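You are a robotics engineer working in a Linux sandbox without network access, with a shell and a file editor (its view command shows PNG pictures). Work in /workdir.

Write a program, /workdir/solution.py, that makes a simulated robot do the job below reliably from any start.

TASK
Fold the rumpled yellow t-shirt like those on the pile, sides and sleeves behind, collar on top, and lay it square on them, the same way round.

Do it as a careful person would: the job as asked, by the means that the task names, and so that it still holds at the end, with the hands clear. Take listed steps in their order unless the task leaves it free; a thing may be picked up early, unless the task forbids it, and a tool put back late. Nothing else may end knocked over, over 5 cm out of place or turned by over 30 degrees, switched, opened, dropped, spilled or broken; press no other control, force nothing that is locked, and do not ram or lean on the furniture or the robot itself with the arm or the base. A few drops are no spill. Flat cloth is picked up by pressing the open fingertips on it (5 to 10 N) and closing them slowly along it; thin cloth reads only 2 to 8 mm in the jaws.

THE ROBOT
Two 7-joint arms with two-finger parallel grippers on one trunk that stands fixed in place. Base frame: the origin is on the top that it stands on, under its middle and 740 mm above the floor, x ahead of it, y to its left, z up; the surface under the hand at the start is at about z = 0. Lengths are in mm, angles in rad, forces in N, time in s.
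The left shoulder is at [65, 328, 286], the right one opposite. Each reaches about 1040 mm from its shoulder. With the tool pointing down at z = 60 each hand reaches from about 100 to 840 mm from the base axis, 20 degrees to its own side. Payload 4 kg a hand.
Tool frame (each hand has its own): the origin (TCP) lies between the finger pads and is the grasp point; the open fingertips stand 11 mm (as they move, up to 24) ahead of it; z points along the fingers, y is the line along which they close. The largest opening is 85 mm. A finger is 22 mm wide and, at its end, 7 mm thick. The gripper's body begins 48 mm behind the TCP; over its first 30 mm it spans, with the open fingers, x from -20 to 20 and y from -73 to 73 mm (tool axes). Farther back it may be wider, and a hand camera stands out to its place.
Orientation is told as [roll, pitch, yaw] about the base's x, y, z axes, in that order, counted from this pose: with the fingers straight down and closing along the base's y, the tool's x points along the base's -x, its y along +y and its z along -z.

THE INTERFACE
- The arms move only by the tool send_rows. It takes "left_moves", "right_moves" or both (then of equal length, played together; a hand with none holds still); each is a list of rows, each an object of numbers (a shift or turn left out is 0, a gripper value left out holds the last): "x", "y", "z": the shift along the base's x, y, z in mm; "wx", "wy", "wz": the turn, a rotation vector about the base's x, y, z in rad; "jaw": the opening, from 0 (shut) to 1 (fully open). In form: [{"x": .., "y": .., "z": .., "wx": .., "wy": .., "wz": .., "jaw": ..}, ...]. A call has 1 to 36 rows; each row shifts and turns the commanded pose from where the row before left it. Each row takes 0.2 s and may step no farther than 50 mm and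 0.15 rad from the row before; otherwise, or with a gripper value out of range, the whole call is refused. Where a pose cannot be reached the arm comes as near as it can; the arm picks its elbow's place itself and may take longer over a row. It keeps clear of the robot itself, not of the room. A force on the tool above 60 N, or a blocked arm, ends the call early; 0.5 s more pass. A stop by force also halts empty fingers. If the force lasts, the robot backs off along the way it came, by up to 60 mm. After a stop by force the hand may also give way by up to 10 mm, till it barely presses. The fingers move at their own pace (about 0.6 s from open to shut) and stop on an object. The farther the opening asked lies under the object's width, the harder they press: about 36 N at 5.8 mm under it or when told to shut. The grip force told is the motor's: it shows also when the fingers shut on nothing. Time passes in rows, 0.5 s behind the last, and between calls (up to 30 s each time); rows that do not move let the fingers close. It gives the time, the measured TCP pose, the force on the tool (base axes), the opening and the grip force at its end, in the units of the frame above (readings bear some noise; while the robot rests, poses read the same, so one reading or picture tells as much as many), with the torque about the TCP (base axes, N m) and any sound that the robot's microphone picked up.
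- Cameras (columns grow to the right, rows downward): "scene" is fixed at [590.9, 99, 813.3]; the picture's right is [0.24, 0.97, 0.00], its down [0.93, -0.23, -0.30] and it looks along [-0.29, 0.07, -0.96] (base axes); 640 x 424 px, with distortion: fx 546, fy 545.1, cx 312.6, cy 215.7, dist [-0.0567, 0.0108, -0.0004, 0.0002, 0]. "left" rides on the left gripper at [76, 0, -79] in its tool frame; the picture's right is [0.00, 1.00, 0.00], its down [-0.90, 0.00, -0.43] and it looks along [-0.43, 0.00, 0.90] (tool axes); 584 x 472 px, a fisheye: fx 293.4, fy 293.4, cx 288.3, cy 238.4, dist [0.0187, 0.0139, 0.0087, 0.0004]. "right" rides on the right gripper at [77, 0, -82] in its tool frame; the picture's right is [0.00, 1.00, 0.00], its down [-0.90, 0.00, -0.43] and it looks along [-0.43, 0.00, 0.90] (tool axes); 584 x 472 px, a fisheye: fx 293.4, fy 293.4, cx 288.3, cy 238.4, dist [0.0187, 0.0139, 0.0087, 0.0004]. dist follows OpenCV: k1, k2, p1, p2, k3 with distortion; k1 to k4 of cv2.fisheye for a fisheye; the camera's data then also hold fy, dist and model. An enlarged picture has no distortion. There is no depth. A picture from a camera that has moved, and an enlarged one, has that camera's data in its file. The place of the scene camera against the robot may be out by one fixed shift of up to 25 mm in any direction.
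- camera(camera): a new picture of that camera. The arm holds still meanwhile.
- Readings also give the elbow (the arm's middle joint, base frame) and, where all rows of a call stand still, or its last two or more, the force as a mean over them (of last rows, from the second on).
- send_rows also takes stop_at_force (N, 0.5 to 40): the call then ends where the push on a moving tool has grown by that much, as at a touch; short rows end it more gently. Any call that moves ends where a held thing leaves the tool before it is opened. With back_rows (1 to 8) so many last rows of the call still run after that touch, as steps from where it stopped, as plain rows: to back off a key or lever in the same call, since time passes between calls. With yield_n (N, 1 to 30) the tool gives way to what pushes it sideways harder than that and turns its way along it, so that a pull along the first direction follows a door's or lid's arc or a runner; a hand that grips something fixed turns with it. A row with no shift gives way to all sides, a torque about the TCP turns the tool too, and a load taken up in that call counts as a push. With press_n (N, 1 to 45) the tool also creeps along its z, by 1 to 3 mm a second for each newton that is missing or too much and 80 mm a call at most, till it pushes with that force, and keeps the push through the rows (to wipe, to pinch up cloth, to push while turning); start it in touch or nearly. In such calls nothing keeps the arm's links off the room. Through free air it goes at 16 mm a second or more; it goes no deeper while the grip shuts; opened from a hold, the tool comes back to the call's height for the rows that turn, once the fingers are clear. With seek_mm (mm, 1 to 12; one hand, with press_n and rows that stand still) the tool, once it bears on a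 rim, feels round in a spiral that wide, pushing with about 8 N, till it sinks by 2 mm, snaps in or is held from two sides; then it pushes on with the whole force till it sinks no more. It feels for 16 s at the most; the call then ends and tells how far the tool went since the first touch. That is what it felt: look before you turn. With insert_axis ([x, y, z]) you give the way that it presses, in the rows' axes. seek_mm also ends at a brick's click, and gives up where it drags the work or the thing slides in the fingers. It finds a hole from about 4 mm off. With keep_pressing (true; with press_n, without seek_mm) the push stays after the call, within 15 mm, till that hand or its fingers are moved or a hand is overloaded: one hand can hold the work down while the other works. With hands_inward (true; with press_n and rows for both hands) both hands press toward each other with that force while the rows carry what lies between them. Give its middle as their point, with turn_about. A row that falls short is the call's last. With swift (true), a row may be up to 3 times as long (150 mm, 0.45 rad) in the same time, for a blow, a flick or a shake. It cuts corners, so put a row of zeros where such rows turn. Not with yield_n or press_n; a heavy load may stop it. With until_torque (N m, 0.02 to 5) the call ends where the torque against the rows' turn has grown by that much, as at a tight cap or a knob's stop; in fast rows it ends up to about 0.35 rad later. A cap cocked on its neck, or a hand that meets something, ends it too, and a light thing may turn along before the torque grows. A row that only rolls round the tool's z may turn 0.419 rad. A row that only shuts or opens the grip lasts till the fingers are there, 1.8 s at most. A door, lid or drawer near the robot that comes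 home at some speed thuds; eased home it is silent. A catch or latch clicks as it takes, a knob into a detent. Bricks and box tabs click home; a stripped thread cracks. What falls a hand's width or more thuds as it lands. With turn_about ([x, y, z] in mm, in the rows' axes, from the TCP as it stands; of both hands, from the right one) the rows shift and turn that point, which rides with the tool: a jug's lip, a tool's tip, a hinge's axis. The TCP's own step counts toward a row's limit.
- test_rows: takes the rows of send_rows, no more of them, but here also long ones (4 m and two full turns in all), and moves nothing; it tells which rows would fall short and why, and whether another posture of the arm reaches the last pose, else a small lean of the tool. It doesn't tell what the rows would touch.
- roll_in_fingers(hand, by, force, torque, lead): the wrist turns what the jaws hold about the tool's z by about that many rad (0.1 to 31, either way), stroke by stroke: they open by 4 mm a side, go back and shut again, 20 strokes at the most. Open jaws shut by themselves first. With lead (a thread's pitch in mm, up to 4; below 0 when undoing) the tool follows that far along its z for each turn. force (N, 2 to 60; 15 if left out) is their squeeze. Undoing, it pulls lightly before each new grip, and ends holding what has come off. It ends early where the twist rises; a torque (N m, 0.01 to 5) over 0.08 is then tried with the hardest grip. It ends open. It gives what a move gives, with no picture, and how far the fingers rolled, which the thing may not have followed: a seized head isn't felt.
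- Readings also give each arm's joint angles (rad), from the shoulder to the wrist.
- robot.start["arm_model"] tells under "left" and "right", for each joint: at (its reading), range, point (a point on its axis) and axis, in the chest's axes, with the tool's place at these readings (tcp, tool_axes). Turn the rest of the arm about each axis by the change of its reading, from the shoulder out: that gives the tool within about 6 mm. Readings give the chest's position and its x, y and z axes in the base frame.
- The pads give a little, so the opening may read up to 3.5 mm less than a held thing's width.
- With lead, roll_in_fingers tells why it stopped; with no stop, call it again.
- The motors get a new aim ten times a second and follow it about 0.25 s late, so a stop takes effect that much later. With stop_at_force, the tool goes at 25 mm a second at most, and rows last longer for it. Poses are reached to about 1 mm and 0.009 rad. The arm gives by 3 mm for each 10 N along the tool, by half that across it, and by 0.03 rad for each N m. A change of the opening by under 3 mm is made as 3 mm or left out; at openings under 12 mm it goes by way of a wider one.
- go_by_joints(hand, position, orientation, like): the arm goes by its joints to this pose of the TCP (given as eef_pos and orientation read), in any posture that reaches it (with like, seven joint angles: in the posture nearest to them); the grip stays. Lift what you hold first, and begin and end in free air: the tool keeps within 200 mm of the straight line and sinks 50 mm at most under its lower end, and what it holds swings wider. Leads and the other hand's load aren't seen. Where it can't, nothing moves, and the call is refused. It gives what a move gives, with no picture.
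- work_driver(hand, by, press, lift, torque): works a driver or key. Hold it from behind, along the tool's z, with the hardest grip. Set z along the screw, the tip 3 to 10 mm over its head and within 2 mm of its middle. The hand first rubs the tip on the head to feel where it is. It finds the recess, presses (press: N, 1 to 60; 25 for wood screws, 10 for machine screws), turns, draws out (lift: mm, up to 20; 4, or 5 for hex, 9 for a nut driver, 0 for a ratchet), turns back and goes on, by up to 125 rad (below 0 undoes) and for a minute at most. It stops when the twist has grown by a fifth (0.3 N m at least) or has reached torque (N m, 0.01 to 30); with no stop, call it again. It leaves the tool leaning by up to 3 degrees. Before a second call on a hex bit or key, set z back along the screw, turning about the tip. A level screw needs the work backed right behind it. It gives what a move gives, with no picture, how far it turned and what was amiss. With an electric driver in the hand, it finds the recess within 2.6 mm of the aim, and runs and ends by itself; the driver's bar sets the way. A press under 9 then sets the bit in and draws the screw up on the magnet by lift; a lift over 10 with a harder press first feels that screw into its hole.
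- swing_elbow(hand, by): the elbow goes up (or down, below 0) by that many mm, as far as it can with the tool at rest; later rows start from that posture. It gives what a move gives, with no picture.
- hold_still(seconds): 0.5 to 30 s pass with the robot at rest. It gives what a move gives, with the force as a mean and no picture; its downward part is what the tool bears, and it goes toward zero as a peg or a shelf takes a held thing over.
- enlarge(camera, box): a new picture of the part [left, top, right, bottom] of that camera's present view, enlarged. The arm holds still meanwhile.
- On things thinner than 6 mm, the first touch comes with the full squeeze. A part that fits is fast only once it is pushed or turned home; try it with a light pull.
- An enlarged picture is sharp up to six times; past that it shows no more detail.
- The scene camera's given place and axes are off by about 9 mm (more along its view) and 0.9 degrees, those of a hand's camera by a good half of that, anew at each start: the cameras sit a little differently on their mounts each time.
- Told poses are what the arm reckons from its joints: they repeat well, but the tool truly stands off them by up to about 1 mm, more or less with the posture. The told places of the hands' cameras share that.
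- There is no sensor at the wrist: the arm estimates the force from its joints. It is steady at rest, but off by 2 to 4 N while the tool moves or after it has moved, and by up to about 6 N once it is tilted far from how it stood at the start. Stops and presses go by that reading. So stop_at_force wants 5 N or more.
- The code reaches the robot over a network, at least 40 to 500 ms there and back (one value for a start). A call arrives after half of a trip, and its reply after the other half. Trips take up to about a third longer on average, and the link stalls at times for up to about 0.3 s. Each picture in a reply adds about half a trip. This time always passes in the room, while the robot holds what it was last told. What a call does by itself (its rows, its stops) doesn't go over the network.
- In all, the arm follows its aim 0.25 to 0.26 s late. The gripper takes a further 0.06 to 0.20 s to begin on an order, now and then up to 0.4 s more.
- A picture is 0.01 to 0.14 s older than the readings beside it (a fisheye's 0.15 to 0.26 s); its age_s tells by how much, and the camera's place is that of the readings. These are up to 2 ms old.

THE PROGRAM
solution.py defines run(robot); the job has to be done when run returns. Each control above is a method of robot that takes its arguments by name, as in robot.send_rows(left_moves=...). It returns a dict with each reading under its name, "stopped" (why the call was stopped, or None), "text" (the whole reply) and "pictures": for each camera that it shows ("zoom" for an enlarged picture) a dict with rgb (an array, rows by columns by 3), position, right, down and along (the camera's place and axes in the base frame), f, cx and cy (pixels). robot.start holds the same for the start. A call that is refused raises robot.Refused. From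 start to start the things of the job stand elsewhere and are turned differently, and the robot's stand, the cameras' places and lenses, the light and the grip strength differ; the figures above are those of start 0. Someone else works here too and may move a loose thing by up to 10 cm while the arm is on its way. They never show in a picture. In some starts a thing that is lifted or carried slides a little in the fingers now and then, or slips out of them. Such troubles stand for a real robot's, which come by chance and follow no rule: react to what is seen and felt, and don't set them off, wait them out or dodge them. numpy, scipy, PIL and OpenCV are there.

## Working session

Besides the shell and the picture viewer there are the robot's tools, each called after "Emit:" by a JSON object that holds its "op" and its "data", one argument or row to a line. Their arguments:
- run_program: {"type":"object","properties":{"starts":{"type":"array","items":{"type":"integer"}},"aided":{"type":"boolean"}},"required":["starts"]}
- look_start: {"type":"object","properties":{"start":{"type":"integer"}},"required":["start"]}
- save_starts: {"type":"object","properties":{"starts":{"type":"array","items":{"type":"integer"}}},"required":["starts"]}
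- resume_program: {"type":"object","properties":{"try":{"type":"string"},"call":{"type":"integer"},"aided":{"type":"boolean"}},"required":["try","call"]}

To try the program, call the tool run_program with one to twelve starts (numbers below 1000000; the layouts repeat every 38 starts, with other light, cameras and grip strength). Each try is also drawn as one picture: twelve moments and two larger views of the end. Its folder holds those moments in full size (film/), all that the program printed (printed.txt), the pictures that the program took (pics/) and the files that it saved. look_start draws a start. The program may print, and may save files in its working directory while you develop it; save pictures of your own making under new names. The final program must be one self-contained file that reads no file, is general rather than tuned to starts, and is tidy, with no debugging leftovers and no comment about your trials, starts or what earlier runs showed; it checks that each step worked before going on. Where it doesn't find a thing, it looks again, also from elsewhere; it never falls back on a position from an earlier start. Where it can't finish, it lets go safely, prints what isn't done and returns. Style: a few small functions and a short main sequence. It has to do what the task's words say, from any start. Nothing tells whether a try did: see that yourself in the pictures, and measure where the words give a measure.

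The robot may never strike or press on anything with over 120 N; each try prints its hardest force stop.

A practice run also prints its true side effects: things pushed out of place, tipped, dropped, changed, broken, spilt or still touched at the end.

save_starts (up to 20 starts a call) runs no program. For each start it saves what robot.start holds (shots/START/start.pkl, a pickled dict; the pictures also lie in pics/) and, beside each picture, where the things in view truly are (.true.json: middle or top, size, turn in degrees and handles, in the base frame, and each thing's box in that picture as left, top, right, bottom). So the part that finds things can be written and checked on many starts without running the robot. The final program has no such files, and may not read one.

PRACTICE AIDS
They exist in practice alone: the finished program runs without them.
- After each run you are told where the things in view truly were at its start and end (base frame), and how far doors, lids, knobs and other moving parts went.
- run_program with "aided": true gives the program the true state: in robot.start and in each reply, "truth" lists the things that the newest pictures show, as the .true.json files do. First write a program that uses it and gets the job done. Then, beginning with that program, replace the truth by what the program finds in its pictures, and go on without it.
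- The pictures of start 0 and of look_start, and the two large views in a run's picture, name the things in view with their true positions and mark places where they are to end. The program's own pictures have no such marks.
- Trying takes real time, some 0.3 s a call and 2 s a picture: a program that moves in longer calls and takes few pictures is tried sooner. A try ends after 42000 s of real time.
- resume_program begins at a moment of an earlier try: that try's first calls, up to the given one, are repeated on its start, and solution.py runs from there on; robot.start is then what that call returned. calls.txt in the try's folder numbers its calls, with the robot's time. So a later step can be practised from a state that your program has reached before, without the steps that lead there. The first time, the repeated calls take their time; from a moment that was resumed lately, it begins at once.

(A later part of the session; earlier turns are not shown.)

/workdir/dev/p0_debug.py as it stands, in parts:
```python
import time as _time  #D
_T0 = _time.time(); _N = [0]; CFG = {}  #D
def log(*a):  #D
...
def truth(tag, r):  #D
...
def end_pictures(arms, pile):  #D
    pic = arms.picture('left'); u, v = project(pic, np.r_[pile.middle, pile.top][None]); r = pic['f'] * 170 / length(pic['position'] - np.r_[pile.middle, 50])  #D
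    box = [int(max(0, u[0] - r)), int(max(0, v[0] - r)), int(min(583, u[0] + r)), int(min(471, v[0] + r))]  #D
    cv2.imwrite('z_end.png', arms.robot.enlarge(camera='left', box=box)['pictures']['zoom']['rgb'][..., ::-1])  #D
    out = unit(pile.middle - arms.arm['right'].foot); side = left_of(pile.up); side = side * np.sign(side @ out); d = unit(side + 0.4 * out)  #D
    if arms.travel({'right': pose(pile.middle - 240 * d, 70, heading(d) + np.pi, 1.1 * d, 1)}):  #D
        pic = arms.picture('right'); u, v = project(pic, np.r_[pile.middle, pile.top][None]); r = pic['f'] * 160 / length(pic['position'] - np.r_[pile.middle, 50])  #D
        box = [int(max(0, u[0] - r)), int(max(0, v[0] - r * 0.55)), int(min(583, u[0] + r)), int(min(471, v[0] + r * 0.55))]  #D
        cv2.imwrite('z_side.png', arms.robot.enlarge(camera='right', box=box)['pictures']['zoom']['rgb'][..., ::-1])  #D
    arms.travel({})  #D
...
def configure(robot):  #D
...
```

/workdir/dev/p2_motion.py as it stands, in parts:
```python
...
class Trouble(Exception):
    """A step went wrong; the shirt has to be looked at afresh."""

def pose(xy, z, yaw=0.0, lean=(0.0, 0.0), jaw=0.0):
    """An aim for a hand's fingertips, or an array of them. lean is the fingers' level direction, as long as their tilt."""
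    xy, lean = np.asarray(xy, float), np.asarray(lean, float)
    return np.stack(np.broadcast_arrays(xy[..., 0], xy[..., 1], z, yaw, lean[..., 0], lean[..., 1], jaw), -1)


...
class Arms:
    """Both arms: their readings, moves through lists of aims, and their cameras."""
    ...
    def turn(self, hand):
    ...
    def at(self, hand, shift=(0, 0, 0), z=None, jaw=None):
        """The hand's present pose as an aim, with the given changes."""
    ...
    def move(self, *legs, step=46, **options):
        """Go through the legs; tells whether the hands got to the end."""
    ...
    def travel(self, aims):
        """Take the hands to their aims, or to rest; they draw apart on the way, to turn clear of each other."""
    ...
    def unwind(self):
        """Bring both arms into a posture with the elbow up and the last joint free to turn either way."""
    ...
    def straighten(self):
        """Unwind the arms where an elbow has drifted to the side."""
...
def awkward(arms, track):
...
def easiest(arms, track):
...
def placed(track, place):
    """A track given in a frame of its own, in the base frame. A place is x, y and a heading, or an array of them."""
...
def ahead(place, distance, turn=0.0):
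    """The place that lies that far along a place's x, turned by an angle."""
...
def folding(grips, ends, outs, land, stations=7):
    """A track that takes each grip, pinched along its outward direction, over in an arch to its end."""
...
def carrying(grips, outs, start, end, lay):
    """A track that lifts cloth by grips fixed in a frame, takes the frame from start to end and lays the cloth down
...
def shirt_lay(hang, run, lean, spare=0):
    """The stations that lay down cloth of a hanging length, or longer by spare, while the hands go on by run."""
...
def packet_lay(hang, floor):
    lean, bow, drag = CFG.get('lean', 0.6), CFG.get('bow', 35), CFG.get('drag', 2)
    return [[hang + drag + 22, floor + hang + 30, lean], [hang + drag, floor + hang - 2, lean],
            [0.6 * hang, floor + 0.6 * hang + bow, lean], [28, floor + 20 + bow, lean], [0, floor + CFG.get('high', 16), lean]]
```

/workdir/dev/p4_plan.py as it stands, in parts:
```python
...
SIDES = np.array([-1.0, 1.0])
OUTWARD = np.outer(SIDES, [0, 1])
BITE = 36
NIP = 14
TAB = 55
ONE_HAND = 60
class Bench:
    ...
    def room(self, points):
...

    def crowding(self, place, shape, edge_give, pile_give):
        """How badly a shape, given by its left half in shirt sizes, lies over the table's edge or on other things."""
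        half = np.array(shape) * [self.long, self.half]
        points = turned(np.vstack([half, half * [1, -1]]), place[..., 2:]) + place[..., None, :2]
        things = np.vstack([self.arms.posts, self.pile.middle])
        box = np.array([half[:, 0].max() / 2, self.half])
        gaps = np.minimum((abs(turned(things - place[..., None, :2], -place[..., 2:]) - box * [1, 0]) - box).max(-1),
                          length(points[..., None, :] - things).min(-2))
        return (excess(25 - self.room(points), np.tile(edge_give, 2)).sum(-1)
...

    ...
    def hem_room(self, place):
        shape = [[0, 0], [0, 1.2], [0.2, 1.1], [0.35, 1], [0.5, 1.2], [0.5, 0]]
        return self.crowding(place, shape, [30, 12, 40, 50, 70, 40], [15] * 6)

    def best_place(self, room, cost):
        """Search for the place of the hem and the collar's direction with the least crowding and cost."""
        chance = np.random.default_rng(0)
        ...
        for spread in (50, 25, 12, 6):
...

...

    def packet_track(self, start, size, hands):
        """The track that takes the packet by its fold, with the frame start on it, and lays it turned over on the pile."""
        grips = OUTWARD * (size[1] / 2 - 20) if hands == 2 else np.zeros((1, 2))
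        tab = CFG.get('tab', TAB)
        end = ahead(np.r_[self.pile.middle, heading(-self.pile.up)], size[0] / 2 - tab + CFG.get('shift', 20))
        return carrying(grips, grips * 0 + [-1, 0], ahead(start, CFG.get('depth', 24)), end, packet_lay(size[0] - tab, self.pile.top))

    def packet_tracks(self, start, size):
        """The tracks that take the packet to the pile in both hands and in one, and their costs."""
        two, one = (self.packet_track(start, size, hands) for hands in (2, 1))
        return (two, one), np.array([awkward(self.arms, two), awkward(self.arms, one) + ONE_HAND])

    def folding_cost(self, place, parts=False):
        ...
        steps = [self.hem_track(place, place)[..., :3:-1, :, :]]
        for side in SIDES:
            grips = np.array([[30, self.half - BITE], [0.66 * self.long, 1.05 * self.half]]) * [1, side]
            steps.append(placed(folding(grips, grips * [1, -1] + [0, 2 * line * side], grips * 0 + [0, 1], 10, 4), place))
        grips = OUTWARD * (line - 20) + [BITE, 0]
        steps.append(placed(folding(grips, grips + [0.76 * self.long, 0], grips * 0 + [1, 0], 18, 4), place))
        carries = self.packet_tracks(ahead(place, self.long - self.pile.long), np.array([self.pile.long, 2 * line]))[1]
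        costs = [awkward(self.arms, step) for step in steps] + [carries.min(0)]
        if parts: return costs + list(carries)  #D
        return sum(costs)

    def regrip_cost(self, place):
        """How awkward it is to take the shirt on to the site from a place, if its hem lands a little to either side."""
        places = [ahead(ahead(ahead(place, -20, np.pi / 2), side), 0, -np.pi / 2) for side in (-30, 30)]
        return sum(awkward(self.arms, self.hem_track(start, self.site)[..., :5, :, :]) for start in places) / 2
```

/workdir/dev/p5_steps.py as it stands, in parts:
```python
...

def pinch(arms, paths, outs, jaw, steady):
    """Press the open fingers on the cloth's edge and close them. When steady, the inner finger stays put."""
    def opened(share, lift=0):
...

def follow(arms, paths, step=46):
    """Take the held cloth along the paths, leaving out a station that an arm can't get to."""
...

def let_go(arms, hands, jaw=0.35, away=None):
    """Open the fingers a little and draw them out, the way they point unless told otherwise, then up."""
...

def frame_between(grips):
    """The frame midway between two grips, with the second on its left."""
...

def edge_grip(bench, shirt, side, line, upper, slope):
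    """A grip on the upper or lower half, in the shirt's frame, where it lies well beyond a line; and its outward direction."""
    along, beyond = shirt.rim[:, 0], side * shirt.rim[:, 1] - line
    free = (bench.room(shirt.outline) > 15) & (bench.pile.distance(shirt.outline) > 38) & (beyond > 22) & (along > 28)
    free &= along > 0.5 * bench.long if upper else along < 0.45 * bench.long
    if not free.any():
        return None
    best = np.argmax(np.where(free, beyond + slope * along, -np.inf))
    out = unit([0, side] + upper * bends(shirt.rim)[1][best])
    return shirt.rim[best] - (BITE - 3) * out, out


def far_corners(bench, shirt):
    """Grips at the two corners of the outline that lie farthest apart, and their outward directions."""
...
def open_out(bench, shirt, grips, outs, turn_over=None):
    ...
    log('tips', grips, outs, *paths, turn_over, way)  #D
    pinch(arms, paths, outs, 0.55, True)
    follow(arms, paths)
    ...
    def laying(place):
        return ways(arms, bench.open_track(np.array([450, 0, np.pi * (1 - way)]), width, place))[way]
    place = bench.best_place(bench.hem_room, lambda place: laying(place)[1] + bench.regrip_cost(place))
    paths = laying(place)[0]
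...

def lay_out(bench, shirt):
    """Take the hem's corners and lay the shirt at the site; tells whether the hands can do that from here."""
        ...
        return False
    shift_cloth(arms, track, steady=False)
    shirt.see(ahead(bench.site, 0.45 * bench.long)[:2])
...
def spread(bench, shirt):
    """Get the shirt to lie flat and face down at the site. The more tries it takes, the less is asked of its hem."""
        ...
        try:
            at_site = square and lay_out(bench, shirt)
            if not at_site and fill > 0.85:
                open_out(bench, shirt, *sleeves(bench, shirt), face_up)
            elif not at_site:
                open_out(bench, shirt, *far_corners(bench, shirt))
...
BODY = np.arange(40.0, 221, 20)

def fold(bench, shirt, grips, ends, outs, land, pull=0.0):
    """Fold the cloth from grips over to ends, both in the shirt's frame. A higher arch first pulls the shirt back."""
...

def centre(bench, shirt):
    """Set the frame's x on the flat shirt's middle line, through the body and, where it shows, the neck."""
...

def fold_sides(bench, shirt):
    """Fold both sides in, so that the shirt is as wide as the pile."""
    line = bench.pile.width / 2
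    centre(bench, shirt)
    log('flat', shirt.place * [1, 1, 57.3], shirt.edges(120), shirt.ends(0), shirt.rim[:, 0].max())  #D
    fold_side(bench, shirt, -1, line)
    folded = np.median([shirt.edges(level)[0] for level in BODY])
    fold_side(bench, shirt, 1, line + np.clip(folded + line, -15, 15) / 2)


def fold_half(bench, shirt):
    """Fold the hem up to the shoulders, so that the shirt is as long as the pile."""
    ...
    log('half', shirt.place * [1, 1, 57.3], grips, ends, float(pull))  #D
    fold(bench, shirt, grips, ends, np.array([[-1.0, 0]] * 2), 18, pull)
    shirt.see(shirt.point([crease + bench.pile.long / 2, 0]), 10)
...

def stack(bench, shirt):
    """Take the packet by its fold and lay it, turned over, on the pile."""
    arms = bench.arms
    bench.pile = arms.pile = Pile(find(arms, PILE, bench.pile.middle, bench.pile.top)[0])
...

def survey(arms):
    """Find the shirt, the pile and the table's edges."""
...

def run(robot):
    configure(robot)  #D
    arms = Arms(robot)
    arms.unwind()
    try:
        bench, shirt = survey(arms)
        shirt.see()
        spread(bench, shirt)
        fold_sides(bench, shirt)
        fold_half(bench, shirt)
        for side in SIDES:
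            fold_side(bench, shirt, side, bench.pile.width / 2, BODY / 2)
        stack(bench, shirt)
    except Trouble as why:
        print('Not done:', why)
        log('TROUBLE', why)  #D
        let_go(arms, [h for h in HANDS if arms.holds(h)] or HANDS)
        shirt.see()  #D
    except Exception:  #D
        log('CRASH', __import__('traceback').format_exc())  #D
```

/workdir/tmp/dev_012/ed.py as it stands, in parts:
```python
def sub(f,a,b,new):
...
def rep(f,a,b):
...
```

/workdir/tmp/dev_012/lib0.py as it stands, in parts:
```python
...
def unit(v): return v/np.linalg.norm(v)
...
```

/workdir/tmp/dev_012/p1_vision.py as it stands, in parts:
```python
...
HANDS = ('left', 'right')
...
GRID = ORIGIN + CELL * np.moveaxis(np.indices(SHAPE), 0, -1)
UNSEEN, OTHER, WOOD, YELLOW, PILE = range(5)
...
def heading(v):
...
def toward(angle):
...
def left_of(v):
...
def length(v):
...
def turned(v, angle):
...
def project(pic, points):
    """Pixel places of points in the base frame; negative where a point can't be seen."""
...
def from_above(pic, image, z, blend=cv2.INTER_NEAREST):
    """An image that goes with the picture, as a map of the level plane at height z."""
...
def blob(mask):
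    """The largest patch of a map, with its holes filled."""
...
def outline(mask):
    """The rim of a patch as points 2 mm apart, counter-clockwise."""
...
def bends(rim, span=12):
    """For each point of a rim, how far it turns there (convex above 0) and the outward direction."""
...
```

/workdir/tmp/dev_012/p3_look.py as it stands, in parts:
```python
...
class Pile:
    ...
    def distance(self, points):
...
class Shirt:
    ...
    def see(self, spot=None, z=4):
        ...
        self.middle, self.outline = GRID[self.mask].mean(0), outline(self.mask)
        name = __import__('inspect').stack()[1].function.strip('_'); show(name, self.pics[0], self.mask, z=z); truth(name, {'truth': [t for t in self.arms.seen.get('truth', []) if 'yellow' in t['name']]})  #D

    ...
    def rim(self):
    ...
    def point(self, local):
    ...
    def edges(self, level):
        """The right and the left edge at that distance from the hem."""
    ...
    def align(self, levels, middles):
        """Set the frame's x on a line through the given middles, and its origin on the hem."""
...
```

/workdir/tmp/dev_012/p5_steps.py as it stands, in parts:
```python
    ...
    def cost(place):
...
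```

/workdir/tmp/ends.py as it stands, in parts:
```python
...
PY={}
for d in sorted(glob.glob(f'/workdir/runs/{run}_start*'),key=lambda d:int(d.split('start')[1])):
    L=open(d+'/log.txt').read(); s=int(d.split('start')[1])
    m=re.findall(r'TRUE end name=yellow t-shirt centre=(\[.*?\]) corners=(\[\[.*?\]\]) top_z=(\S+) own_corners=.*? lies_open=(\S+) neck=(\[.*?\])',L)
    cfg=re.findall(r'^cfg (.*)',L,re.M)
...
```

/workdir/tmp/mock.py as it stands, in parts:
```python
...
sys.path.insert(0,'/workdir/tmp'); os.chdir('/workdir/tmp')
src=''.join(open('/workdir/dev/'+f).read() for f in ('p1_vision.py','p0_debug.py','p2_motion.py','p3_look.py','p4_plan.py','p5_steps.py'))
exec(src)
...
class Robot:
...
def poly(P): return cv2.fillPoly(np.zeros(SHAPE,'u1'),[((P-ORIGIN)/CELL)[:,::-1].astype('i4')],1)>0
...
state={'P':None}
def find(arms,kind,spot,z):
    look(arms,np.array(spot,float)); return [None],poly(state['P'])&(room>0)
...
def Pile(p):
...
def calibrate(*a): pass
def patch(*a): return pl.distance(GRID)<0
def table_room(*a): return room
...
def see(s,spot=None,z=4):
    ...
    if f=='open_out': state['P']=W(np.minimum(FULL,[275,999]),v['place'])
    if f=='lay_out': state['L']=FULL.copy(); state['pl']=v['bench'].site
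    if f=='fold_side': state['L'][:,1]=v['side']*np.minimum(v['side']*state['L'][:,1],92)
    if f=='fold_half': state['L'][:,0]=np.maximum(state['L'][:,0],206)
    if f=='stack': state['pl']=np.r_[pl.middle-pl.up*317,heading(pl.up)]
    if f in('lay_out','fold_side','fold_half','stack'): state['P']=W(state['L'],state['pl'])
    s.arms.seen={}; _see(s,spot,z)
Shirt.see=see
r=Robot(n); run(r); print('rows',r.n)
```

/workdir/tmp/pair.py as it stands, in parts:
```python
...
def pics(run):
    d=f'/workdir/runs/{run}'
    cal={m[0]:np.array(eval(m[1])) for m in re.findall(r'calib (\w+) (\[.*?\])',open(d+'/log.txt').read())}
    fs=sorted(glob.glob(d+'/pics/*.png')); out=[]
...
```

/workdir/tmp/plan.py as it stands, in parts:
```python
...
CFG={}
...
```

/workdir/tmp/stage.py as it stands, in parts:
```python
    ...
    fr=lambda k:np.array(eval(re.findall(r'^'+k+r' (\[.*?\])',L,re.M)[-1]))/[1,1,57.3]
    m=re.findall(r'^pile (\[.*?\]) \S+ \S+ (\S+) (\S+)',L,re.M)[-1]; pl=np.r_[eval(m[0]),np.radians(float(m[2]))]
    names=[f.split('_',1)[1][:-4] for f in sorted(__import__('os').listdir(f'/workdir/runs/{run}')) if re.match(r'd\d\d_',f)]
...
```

View /workdir/tmp/v.png

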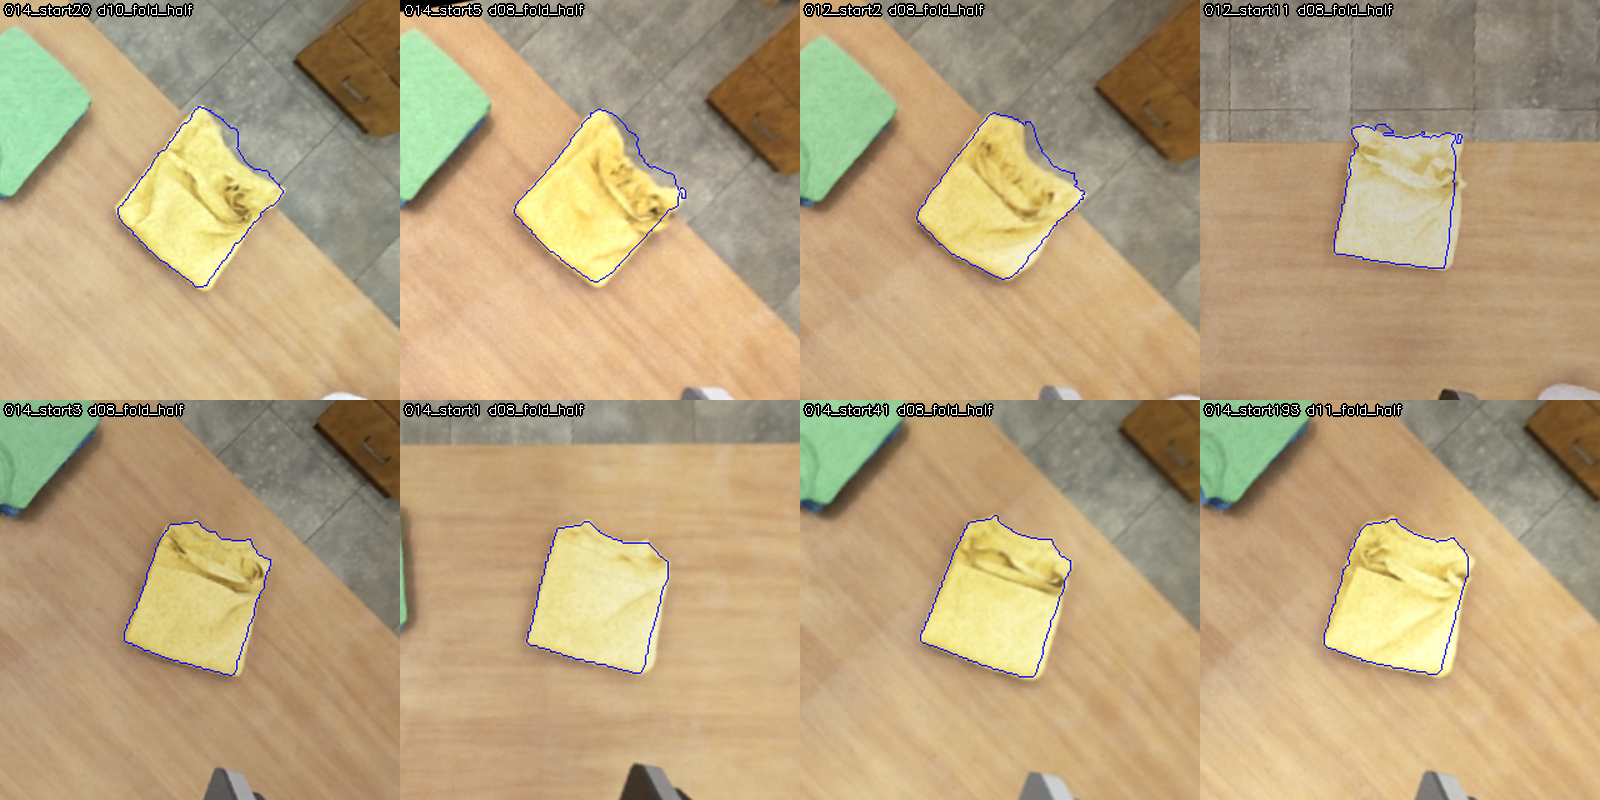

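```bash
cd /workdir/tmp; cat > judge.py <<'E'
import sys,re,glob
from pair import *
def patch2(pics,kind,hs):
    maps=np.array([[from_above(p,p['labels'],z) for z in hs] for p in pics])
    wholes=np.array([[blob(m==kind) for m in v] for v in maps])
    return blob(wholes.all(1).any(0)&~np.any((maps>=WOOD)&~wholes,(0,1)))
ims=[]
for run in sys.argv[1:]:
  for d in sorted(glob.glob(f'/workdir/runs/{run}_start*'),key=lambda d:int(d.split('start')[1])):
    L=open(d+'/log.txt').read(); name=d.split('/')[-1]
    m=re.findall(r'TRUE end name=yellow t-shirt centre=(\[.*?\]) corners=(\[\[.*?\]\]) top_z=(\S+) own_corners=.*? lies_open=(\S+) neck=(\[.*?\])',L)
    if not m: continue
    c,k,tz,op,n=(np.array(eval(x)) for x in m[-1])
    p=re.findall(r'^pile (\[.*?\]) \S+ \S+ (\S+) (\S+)',L,re.M)[-1]; mid=np.array(eval(p[0])); a=np.array(np.radians(float(p[2]))); top=float(p[1])
    k2=turned(k[:,:2]-mid,-a); n2=turned(n[:2]-mid,-a)
    P=pics(name)[-1]; M=patch2(P,YELLOW,(top+4,top+26)); rim=turned(outline(M)-mid,-a)
    ed=np.array([[f(rim[abs(rim[:,0]-x)<4,1]) for f in (np.min,np.max)] for x in np.arange(-70,61,10)])
    fe=[rim[abs(rim[:,1]-y)<6,0].min() for y in (-60,0,60)]
    neck=rim[[np.argmax(np.where(abs(rim[:,1]-55*s)<45,rim[:,0],-99)) for s in (-1,1)]]
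    bare=(from_above(P[0],P[0]['labels'],top)==PILE)&(from_above(P[1],P[1]['labels'],top)==PILE)
    deep=ndimage.distance_transform_edt(bare).max()*4
    print(name,'fold',np.round(fe),'true',np.sort(k2[:,0])[:2].round(),'sides',np.median(ed,0).round(),'out',(np.array([-rim[:,1].min(),rim[:,1].max()])-abs(np.median(ed,0))).round(),'neck',neck.mean(0).round(),'true',n2.round(),'bare',round(deep))
    X,Y=np.meshgrid(np.arange(150,-150,-1.5),np.arange(150,-150,-1.5),indexing='ij'); Q=turned(np.dstack([X,Y]),a)+mid
    im=cv2.remap(P[0]['rgb'],*project(P[0],np.dstack([Q,0*X+top+15])),cv2.INTER_CUBIC)[...,::-1].copy()
    cv2.polylines(im,[((150-rim[:,::-1])/1.5).astype('i4')],True,(255,0,0)); cv2.rectangle(im,(37,24),(163,176),(0,0,255)); cv2.putText(im,name.replace('start',''),(2,12),0,.4,(0,0,0)); ims.append(im)
ims+=[ims[0]*0]*(-len(ims)%7)
cv2.imwrite('v.png',np.vstack([np.hstack(ims[i:i+7]) for i in range(0,len(ims),7)]))
E
python3 judge.py 012 014
```

```text
012_start1 fold [ -96.  -98. -102.] true [-97. -95.] sides [-94.  85.] out [10.  6.] neck [114.   3.] true [104. -36.] bare 0
012_start2 fold [-107. -111. -117.] true [-109. -101.] sides [-81. 115.] out [7. 3.] neck [108.  -8.] true [118.  33.] bare 0
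012_start3 fold [-84. -86. -90.] true [-87. -79.] sides [-93.  86.] out [4. 7.] neck [113.  30.] true [121.  15.] bare 0
012_start7 fold [-88. -83. -87.] true [-88. -85.] sides [-82.  77.] out [10.  8.] neck [122.  -8.] true [120.   3.] bare 0
012_start8 fold [-88. -93. -93.] true [-93. -87.] sides [-89.  85.] out [3. 6.] neck [116.  -9.] true [111. -23.] bare 0
012_start9 fold [-91. -84. -82.] true [-97. -64.] sides [-90.  90.] out [ 7. 14.] neck [121.   9.] true [117. -12.] bare 0
012_start11 fold [ -99. -107. -105.] true [-100.  -98.] sides [-81.  95.] out [6. 2.] neck [119.  12.] true [120.   3.] bare 0
012_start17 fold [-80. -82. -83.] true [-75. -75.] sides [-89.  79.] out [5. 6.] neck [122.   7.] true [120. -19.] bare 0
012_start28 fold [-94. -95. -89.] true [-85. -83.] sides [-105.   99.] out [7. 4.] neck [124.   7.] true [123.  14.] bare 0
012_start37 fold [-94. -88. -95.] true [-88. -86.] sides [-85.  96.] out [ 7. 15.] neck [117.  -4.] true [124.  15.] bare 0
014_start0 fold [-153. -165. -177.] true [-175. -156.] sides [-84.  88.] out [11.  2.] neck [ 68. -10.] true [61. 24.] bare 18
014_start1 fold [-109. -108. -113.] true [-109. -107.] sides [-90.  91.] out [4. 4.] neck [115.   9.] true [104.   8.] bare 0
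014_start3 fold [-119. -114. -122.] true [-120. -109.] sides [-100.   86.] out [7. 4.] neck [97. 10.] true [97. -4.] bare 6
014_start5 fold [-122. -124. -122.] true [-118. -112.] sides [-83. 103.] out [ 3. 10.] neck [107.  15.] true [115.  -9.] bare 0
014_start13 fold [-109. -105. -113.] true [-110. -100.] sides [-82. 116.] out [9. 5.] neck [83. 26.] true [82. 31.] bare 20
014_start20 fold [-130. -128. -125.] true [-122. -119.] sides [-89.  97.] out [3. 7.] neck [107.  12.] true [116. -26.] bare 0
014_start41 fold [-138. -118. -128.] true [-144. -129.] sides [-99.  92.] out [6. 3.] neck [90.  4.] true [ 87. -13.] bare 14
014_start79 fold [-114. -115. -115.] true [-111. -106.] sides [-106.  105.] out [10.  3.] neck [109.  26.] true [107.   9.] bare 0
014_start117 fold [-127. -115. -115.] true [-135. -113.] sides [-99.  90.] out [8. 4.] neck [92. -4.] true [ 90. -20.] bare 11
014_start155 fold [-111. -114. -121.] true [-109. -101.] sides [-111.   72.] out [ 3. 11.] neck [82. -6.] true [ 80. -18.] bare 28
014_start193 fold [-129. -118. -125.] true [-134. -127.] sides [-95. 103.] out [4. 4.] neck [91. 19.] true [87.  4.] bare 9
```

View /workdir/tmp/v.png

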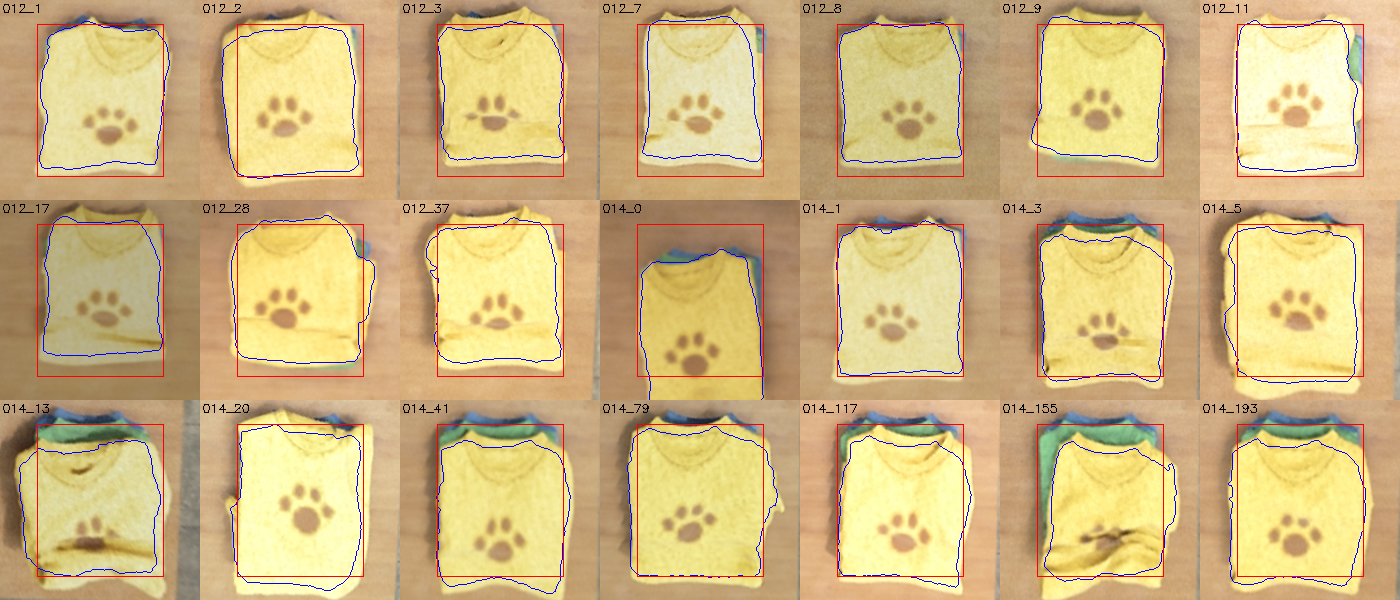

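```bash
cd /workdir/dev; cp -r . ../tmp/dev_014; cat > e8.py <<'E'
from ed import *
rep('p2_motion.py',"CFG.get('bow', 35)","CFG.get('bow', 28)")
rep('p2_motion.py',"CFG.get('high', 16)","CFG.get('high', 24)")
rep('p2_motion.py','''def pose(xy''','''class Missed(Trouble):
    """A pinch got no cloth, so the shirt lies much as it did."""


def pose(xy''')
sub('p3_look.py','def patch','def find(','''def patch(pics, kind, heights):
    """Where some picture shows that kind of thing at all of the heights, and none shows another kind."""
    maps = np.array([[from_above(p, p['labels'], z) for z in np.atleast_1d(heights)] for p in pics])
    wholes = np.array([[blob(m == kind) for m in views] for views in maps])
    return blob(wholes.all(1).any(0) & ~np.any((maps >= WOOD) & ~wholes, (0, 1)))


''')
rep('p3_look.py',"self.pics[0], self.mask, z=z)","self.pics[0], self.mask, z=np.mean(z))")
rep('p4_plan.py',"TAB = 55","TAB = 42")
rep('p4_plan.py',"CFG.get('depth', 24)), end","CFG.get('depth', 14), np.pi * face_up), end")
rep('p4_plan.py',"CFG.get('shift', 20)","CFG.get('shift', 21)")
rep('p4_plan.py',"def packet_track(self, start, size, hands):","def packet_track(self, start, size, hands, face_up):")
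rep('p4_plan.py',"and lays it turned over on the pile.","and lays it face up on the pile.")
rep('p4_plan.py',"def packet_tracks(self, start, size):","def packet_tracks(self, start, size, face_up=False):")
rep('p4_plan.py',"self.packet_track(start, size, hands) for","self.packet_track(start, size, hands, face_up) for")
sub('p4_plan.py',"        shape = [[0, 0], [0, 1.2]","    def best_place",'''        shape = [[0, 0], [0, 1.2], [0.2, 1.1], [0.35, 1], [0.45, 1.4], [0.6, 1.4], [0.6, 0.6], [0.6, 0]]
        return self.crowding(place, shape, [30, 12, 40, 50, 110, 130, 50, 14], [15] * 8)

''')
rep('p4_plan.py',"    def crowding(",'''    def floor(self, points):
        """The height of what cloth lies on at these points."""
        return np.where(self.pile.distance(points) < 10, self.pile.top + 6, 0)

    def crowding(''')
rep('p4_plan.py',"    def regrip_cost(",'''    def best_spreading(self, cost):
        """The best place at which to lay the shirt down with its hem free, given what laying it there costs."""
        return self.best_place(self.hem_room, lambda place: cost(place) + self.regrip_cost(place))

    def regrip_cost(''')
rep('p5_steps.py',"place = bench.best_place(bench.hem_room, lambda place: laying(place)[1] + bench.regrip_cost(place))","place = bench.best_spreading(lambda place: laying(place)[1])")
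sub('p5_steps.py','def pinch(','def follow(','''def pinch(bench, paths, outs, jaw, steady):
    """Press the open fingers on the cloth's edge and close them. When steady, the inner finger stays put."""
    arms = bench.arms

    def opened(share, lift=0):
        aims = {}
        for (hand, path), out in zip(paths.items(), outs):
            closing = left_of(toward(path[0, 3]))
            slide = steady * 42 * jaw * share * closing * np.sign(closing @ out)
            aims[hand] = path[0] + [*slide, lift + bench.floor(path[0, :2]), 0, 0, 0, jaw * share]
        return aims
    arms.straighten()
    if not (arms.travel(opened(1, 100)) and arms.move(opened(1))):
        raise Missed('the hands did not get to the cloth')
    arms.move(*map(opened, [1] * 5 + list(np.linspace(1, 0, 12 if steady else 5)[1:])), press_n=7)
    if not all(map(arms.holds, paths)):
        raise Missed('a pinch missed the cloth')


''')
rep('p5_steps.py',"pinch(arms, paths, outs, 0.55, True)","pinch(bench, paths, outs, 0.55, True)")
sub('p5_steps.py','def let_go','def frame_between','''def let_go(arms, hands, stroke=None):
    """Open the fingers a little and draw them out, by a stroke that smooths the cloth or else the way they point, then up."""
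    back = {h: 40 * arms.turn(h).apply([0, 0, 1]) if stroke is None else stroke for h in hands}
    arms.move(*({h: arms.at(h, share * back[h] + [0, 0, lift], jaw=0.33) for h in hands}
                for share, lift in ((0, 0), (1, 0), (1, 90))))


def shift_cloth(bench, track, jaw=0.55, steady=False, step=46, stroke=None):
    """Pinch at the start of a track, follow it and let go."""
    paths = easiest(bench.arms, track)
    log('track', __import__('inspect').stack()[1].function, float(awkward(bench.arms, track)), *[f'{h}: {np.round(p[0], 2).tolist()} -> {np.round(p[-1], 2).tolist()}' for h, p in paths.items()])  #D
    pinch(bench, paths, toward(track[0, :, 3] - np.pi / 2), jaw, steady)
    follow(bench.arms, paths, step)
    let_go(bench.arms, paths, stroke)


''')
rep('p5_steps.py',"shift_cloth(arms, track, steady=False)","shift_cloth(bench, track)")
sub('p5_steps.py','def edge_grip','def far_corners','''def edge_grip(bench, shirt, side, line, upper, slope):
    """A grip on the upper or lower half, in the shirt's frame, where it lies beyond a line; and its outward direction."""
    along, beyond = shirt.rim[:, 0], side * shirt.rim[:, 1] - line
    free = (bench.room(shirt.outline) > 15) & (bench.pile.distance(shirt.outline) > 38) & (beyond > CFG.get('least', 11)) & (along > 28)
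    free &= along > 0.5 * bench.long if upper else along < 0.45 * bench.long
    if not free.any():
        return None
    best = np.argmax(np.where(free, beyond + slope * along * (beyond[free].max() > BITE), -np.inf))
    out = unit([0, side] + upper * bends(shirt.rim)[1][best])
    return shirt.rim[best] - min(BITE - 3, beyond[best] + 6) * out, out


''')
rep('p5_steps.py',"def lay_out(",'''def take_off(bench, shirt):
    """Lift the shirt off the pile by its shoulders, so that it falls open, and lay it on the table."""
    pile = bench.pile
    start = np.r_[pile.middle + pile.up * 0.3 * pile.long, heading(pile.up)]
    run = 0.5 * bench.long

    def track(place, turn):
        return carrying(OUTWARD * 68, [[1, 0]] * 2, ahead(start, 0, turn), ahead(place, run), shirt_lay(0.92 * bench.long, run, 0, 40))
    place = bench.best_place(bench.hem_room, lambda place: np.minimum(*(awkward(bench.arms, track(place, t)) for t in (0, np.pi))))
    shift_cloth(bench, min((track(place, t) for t in (0, np.pi)), key=lambda t: awkward(bench.arms, t)))
    shirt.see(place[:2])


def lay_out(''')
rep('p5_steps.py',"""            at_site = square and lay_out(bench, shirt)
            if not at_site and fill > 0.85:""","""            at_site = square and lay_out(bench, shirt)
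            if bench.pile.distance(shirt.middle) < -30:
                take_off(bench, shirt)
            elif not at_site and fill > 0.85:""")
sub('p5_steps.py','def fold(','def centre','''def fold(bench, shirt, grips, ends, outs, land, stroke, pull=0.0):
    """Fold the cloth from grips over to ends, both in the shirt's frame, and stroke on over it by a length and a rise.
    With a pull, a higher arch first draws the shirt back by that much."""
    track = folding(grips, ends, outs, land)
    if pull:
        track[0, :, 0] += pull
        track[2, :, 2] = length(ends - grips) / 2
        track, shirt.place = np.delete(track, 1, 0), ahead(shirt.place, -pull)
    onward = turned(unit((ends - grips).sum(0)), shirt.place[2])
    shift_cloth(bench, placed(track, shirt.place), steady=True, stroke=np.r_[stroke[0] * onward, stroke[1]])


def fold_side(bench, shirt, side, levels=BODY):
    """Fold one side with its sleeve on to the back, and tuck in what still sticks out."""
    line, other = bench.pile.width / 2 + CFG.get('line', 2), int(side < 0)
    before = np.array([shirt.edges(level)[other] for level in levels])
    for _ in range(3):
        edge = np.clip(np.median([side * shirt.edges(level)[1 - other] for level in levels]), line, line + 8)
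        found = [g for upper in (False, True) if (g := edge_grip(bench, shirt, side, edge, upper, 0.5 * upper - 0.2))]
        if not found:
            return
        grips, outs = np.array(found).swapaxes(0, 1)
        crease = line - np.interp(grips[:, 0] / bench.long, [0.1, 0.7], CFG.get('bulge', [6, 0]))
        ends = np.column_stack([grips[:, 0], side * np.minimum(2 * crease - side * grips[:, 1], side * grips[:, 1] - 25)])
        land = np.where((grips[:, 0] < 0.45 * bench.long) & (levels is BODY), 10, CFG.get('sland', 20))
        log('side', side, grips, ends)  #D
        try:
            fold(bench, shirt, grips, ends, outs, land, CFG.get('sstroke', (36, 16)))
        except Trouble as why:
            log('TROUBLE', why)  #D
            let_go(bench.arms, HANDS)
        shirt.see()
        shirt.align(levels, [shirt.edges(level)[other] for level in levels] - before)
        log('edges', [shirt.edges(v).round().tolist() for v in (15, 60, 120, 200, 270, 330, 380)], shirt.ends(0), shirt.rim[:, 1].min(), shirt.rim[:, 1].max())  #D


''')
sub('p5_steps.py','def fold_sides','def fold_half','''def fold_sides(bench, shirt):
    """Fold both sides in, so that the shirt is as wide as the pile."""
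    centre(bench, shirt)
    log('flat', shirt.place * [1, 1, 57.3], shirt.edges(120), shirt.ends(0), shirt.rim[:, 0].max())  #D
    for side in SIDES:
        fold_side(bench, shirt, side)
    if np.any(abs(np.ptp([shirt.edges(level) for level in BODY], axis=1) - bench.pile.width) > 35):
        raise Trouble('the sides did not fold to the width of the pile')


''')
rep('p5_steps.py',"np.array([[-1.0, 0]] * 2), 18, pull)","np.array([[-1.0, 0]] * 2), CFG.get('land', 26), CFG.get('stroke', (50, 10)), pull)")
sub('p5_steps.py','''

def stack(''','def survey','''    for side in SIDES:
        fold_side(bench, shirt, side, BODY / 2)
    if np.any(abs(np.ptp(shirt.rim, axis=0) - [bench.pile.long, bench.pile.width + 10]) > 35):
        raise Trouble('the shirt did not fold to the size of the pile')


def stack(bench, shirt):
    """Take the packet by its fold and lay it face up on the pile."""
    on_pile = bench.pile.distance(shirt.middle) < 0
    if not on_pile:
        bench.pile = bench.arms.pile = Pile(find(bench.arms, PILE, bench.pile.middle, bench.pile.top)[0])
    across = np.arange(-60, 61, 15)
    slope, crease = np.polyfit(across, [shirt.ends(y)[0] for y in across], 1)
    long = bench.pile.long if on_pile else shirt.rim[:, 0].max() - crease
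    right, left = np.median([shirt.edges(crease + share * long) for share in (0.15, 0.3, 0.45, 0.6, 0.75)], 0)
    start = np.r_[shirt.point([crease, (right + left) / 2]), shirt.place[2] - np.arctan(slope) / 2]
    tracks, costs = bench.packet_tracks(start, [long, left - right], on_pile)
    log('carry', costs, float(slope), long, left - right)  #D
    shift_cloth(bench, tracks[np.argmin(costs)], CFG.get('pjaw', 0.5), step=30)


def inspect(bench, shirt):
    """Look at the stacked shirt; tells by how much its worst edge is off the pile's."""
    pile = bench.pile
    shirt.see(pile.middle, pile.top + np.array([4, 26]))
    shirt.place = np.r_[pile.middle, heading(pile.up)]
    sides = np.median([shirt.edges(level) for level in range(-70, 61, 10)], 0)
    ends = np.array([np.median([shirt.ends(y)[0] for y in (-60, 0, 60)]), shirt.rim[:, 0].max()])
    low = turned(outline(patch(shirt.pics, YELLOW, pile.top + 8)) - pile.middle, -heading(pile.up))
    loose = max(side * (np.percentile(low[(side * low[:, 1] > 50) & (abs(low[:, 0]) < 90), 1], [50 + 50 * side, 50 + 10 * side]) @ [1, -1]) for side in SIDES)
    log('end', sides, ends, 'loose', float(loose)); truth('end', bench.arms.seen)  #D
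    end_pictures(bench.arms, pile)  #D
    if abs(np.ptp(sides) - pile.width) > 28 or loose > 18 or CFG.pop('redo', 0):
        raise Trouble('the shirt on the pile is not neat')
    return max(*abs(sides - SIDES * pile.width / 2), *abs(ends - SIDES * pile.long / 2)) + CFG.pop('relay', 0)


def persist(step, bench, shirt):
    """Do a step; after a pinch that missed, look again and repeat it."""
    for _ in range(2):
        with suppress(Missed):
            return step(bench, shirt)
        log('MISSED')  #D
        let_go(bench.arms, HANDS)
        shirt.see(z=4 + bench.floor(shirt.middle))
    step(bench, shirt)


def fold_and_stack(bench, shirt):
    """The whole job, from however the shirt lies."""
    shirt.see()
    spread(bench, shirt)
    fold_sides(bench, shirt)
    persist(fold_half, bench, shirt)
    for _ in range(3):
        persist(stack, bench, shirt)
        if inspect(bench, shirt) < 22:
            return
    raise Trouble('the shirt does not lie square on the pile')


''')
sub('p5_steps.py','def run(','','''def run(robot):
    configure(robot)  #D
    arms = Arms(robot)
    arms.unwind()
    bench = None
    for _ in range(CFG.get('rounds', 2)):
        try:
            if not bench:
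                bench, shirt = survey(arms)
            fold_and_stack(bench, shirt)
            arms.travel({})
            return
        except (Trouble, robot.Refused) as why:
            log('TROUBLE', why)  #D
            trouble = why
            let_go(arms, HANDS)
        except Exception:  #D
            return log('CRASH', __import__('traceback').format_exc())  #D
    arms.travel({})
    print('Not done:', trouble)
''')
rep('p0_debug.py',"cv2.imwrite('z_end.png', arms","_E[0] += 1; cv2.imwrite(f'z_end{_E[0]}.png', arms")
rep('p0_debug.py',"cv2.imwrite('z_side.png'","cv2.imwrite(f'z_side{_E[0]}.png'")
rep('p0_debug.py',"_N = [0];","_N = [0]; _E = [0];")
E
python3 e8.py; cd ../tmp; python3 - <<'E'
s=open('mock.py').read()
s=s.replace("if f=='stack':","if f=='inspect':").replace("'fold_half','stack')","'fold_half','inspect')")
s=s.replace("    if f=='lay_out'","    if f=='take_off': state['P']=W(np.minimum(FULL,[275,999]),v['place'])\n    if f=='lay_out'")
s=s.replace("def patch(*a): return pl.distance(GRID)<0","def patch(p,kind,z): return pl.distance(GRID)<0 if kind==PILE else poly(state['P'])")
s=s.replace("r=Robot(n)","CFG.update(eval(os.environ.get('CFG','{}'))); r=Robot(n)")
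open('mock.py','w').write(s)
E
CFG="dict(redo=1,relay=30)" timeout 560 python3 mock.py 1 2>&1 | grep -vE "^(edges|track fold|side|hem|tips|neck|flat)" | cut -c1-260
```

```text
cfg {'redo': 1, 'relay': 30}
place [209.46, 10.96, -20.38] room 0.0 total 7.24
costs [1.56, 0.12, 0.13, 1.91, 3.52, 3.52, 60.21]
place [321.38, 123.84, -82.86] room 0.0 total 5.35
track lay_out 1.45 left: [470.94, 129.92, 5.0, 2.47, 0.0, -0.0, 0.0] -> [274.59, 146.08, 8.0, 3.57, 0.1, 0.01, 0.0] right: [174.34, 94.73, 5.0, 4.05, 0.0, -0.0, 0.0] -> [170.58, -133.9, 8.0, 5.14, 0.14, -0.16, 0.0]
half [207.58, 9.83, -20.35] [[36.01, -70.5], [36.28, 70.5]] [[342.66, -70.5], [342.66, 70.5]] 0.0
packet [-0.1, -92.54] [220.41, 93.05] [[-0.0, 219.0], [-0.0, 208.0], [0.0, 219.0]]
carry [3.51, 60.21] 0.0 220.36 184.66
track stack 3.51 right: [389.7, -134.61, 5.0, 1.22, 0.0, 0.0, 0.0] -> [629.18, 257.67, 66.0, 1.57, -0.04, 0.57, 0.0] left: [440.08, 1.0, 5.0, 4.36, 0.0, 0.0, 0.0] -> [629.18, 402.33, 66.0, 4.71, -0.4, 0.03, 0.0]
end [-92.0, 92.0] [-110.0, 111.23] loose 0.0
TROUBLE the shirt on the pile is not neat
CRASH Traceback (most recent call last):
  File "<string>", line 1060, in run
  File "<string>", line 1028, in fold_and_stack
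  File "<string>", line 888, in spread
  File "<string>", line 850, in take_off
  File "<string>", line 676, in best_place
  File "<string>", line 850, in <lambda>
  File "<string>", line 850, in <genexpr>
  File "<string>", line 849, in track
  File "<string>", line 447, in carrying
  File "<string>", line 20, in heading
TypeError: list indices must be integers or slices, not tuple

rows 1618
```

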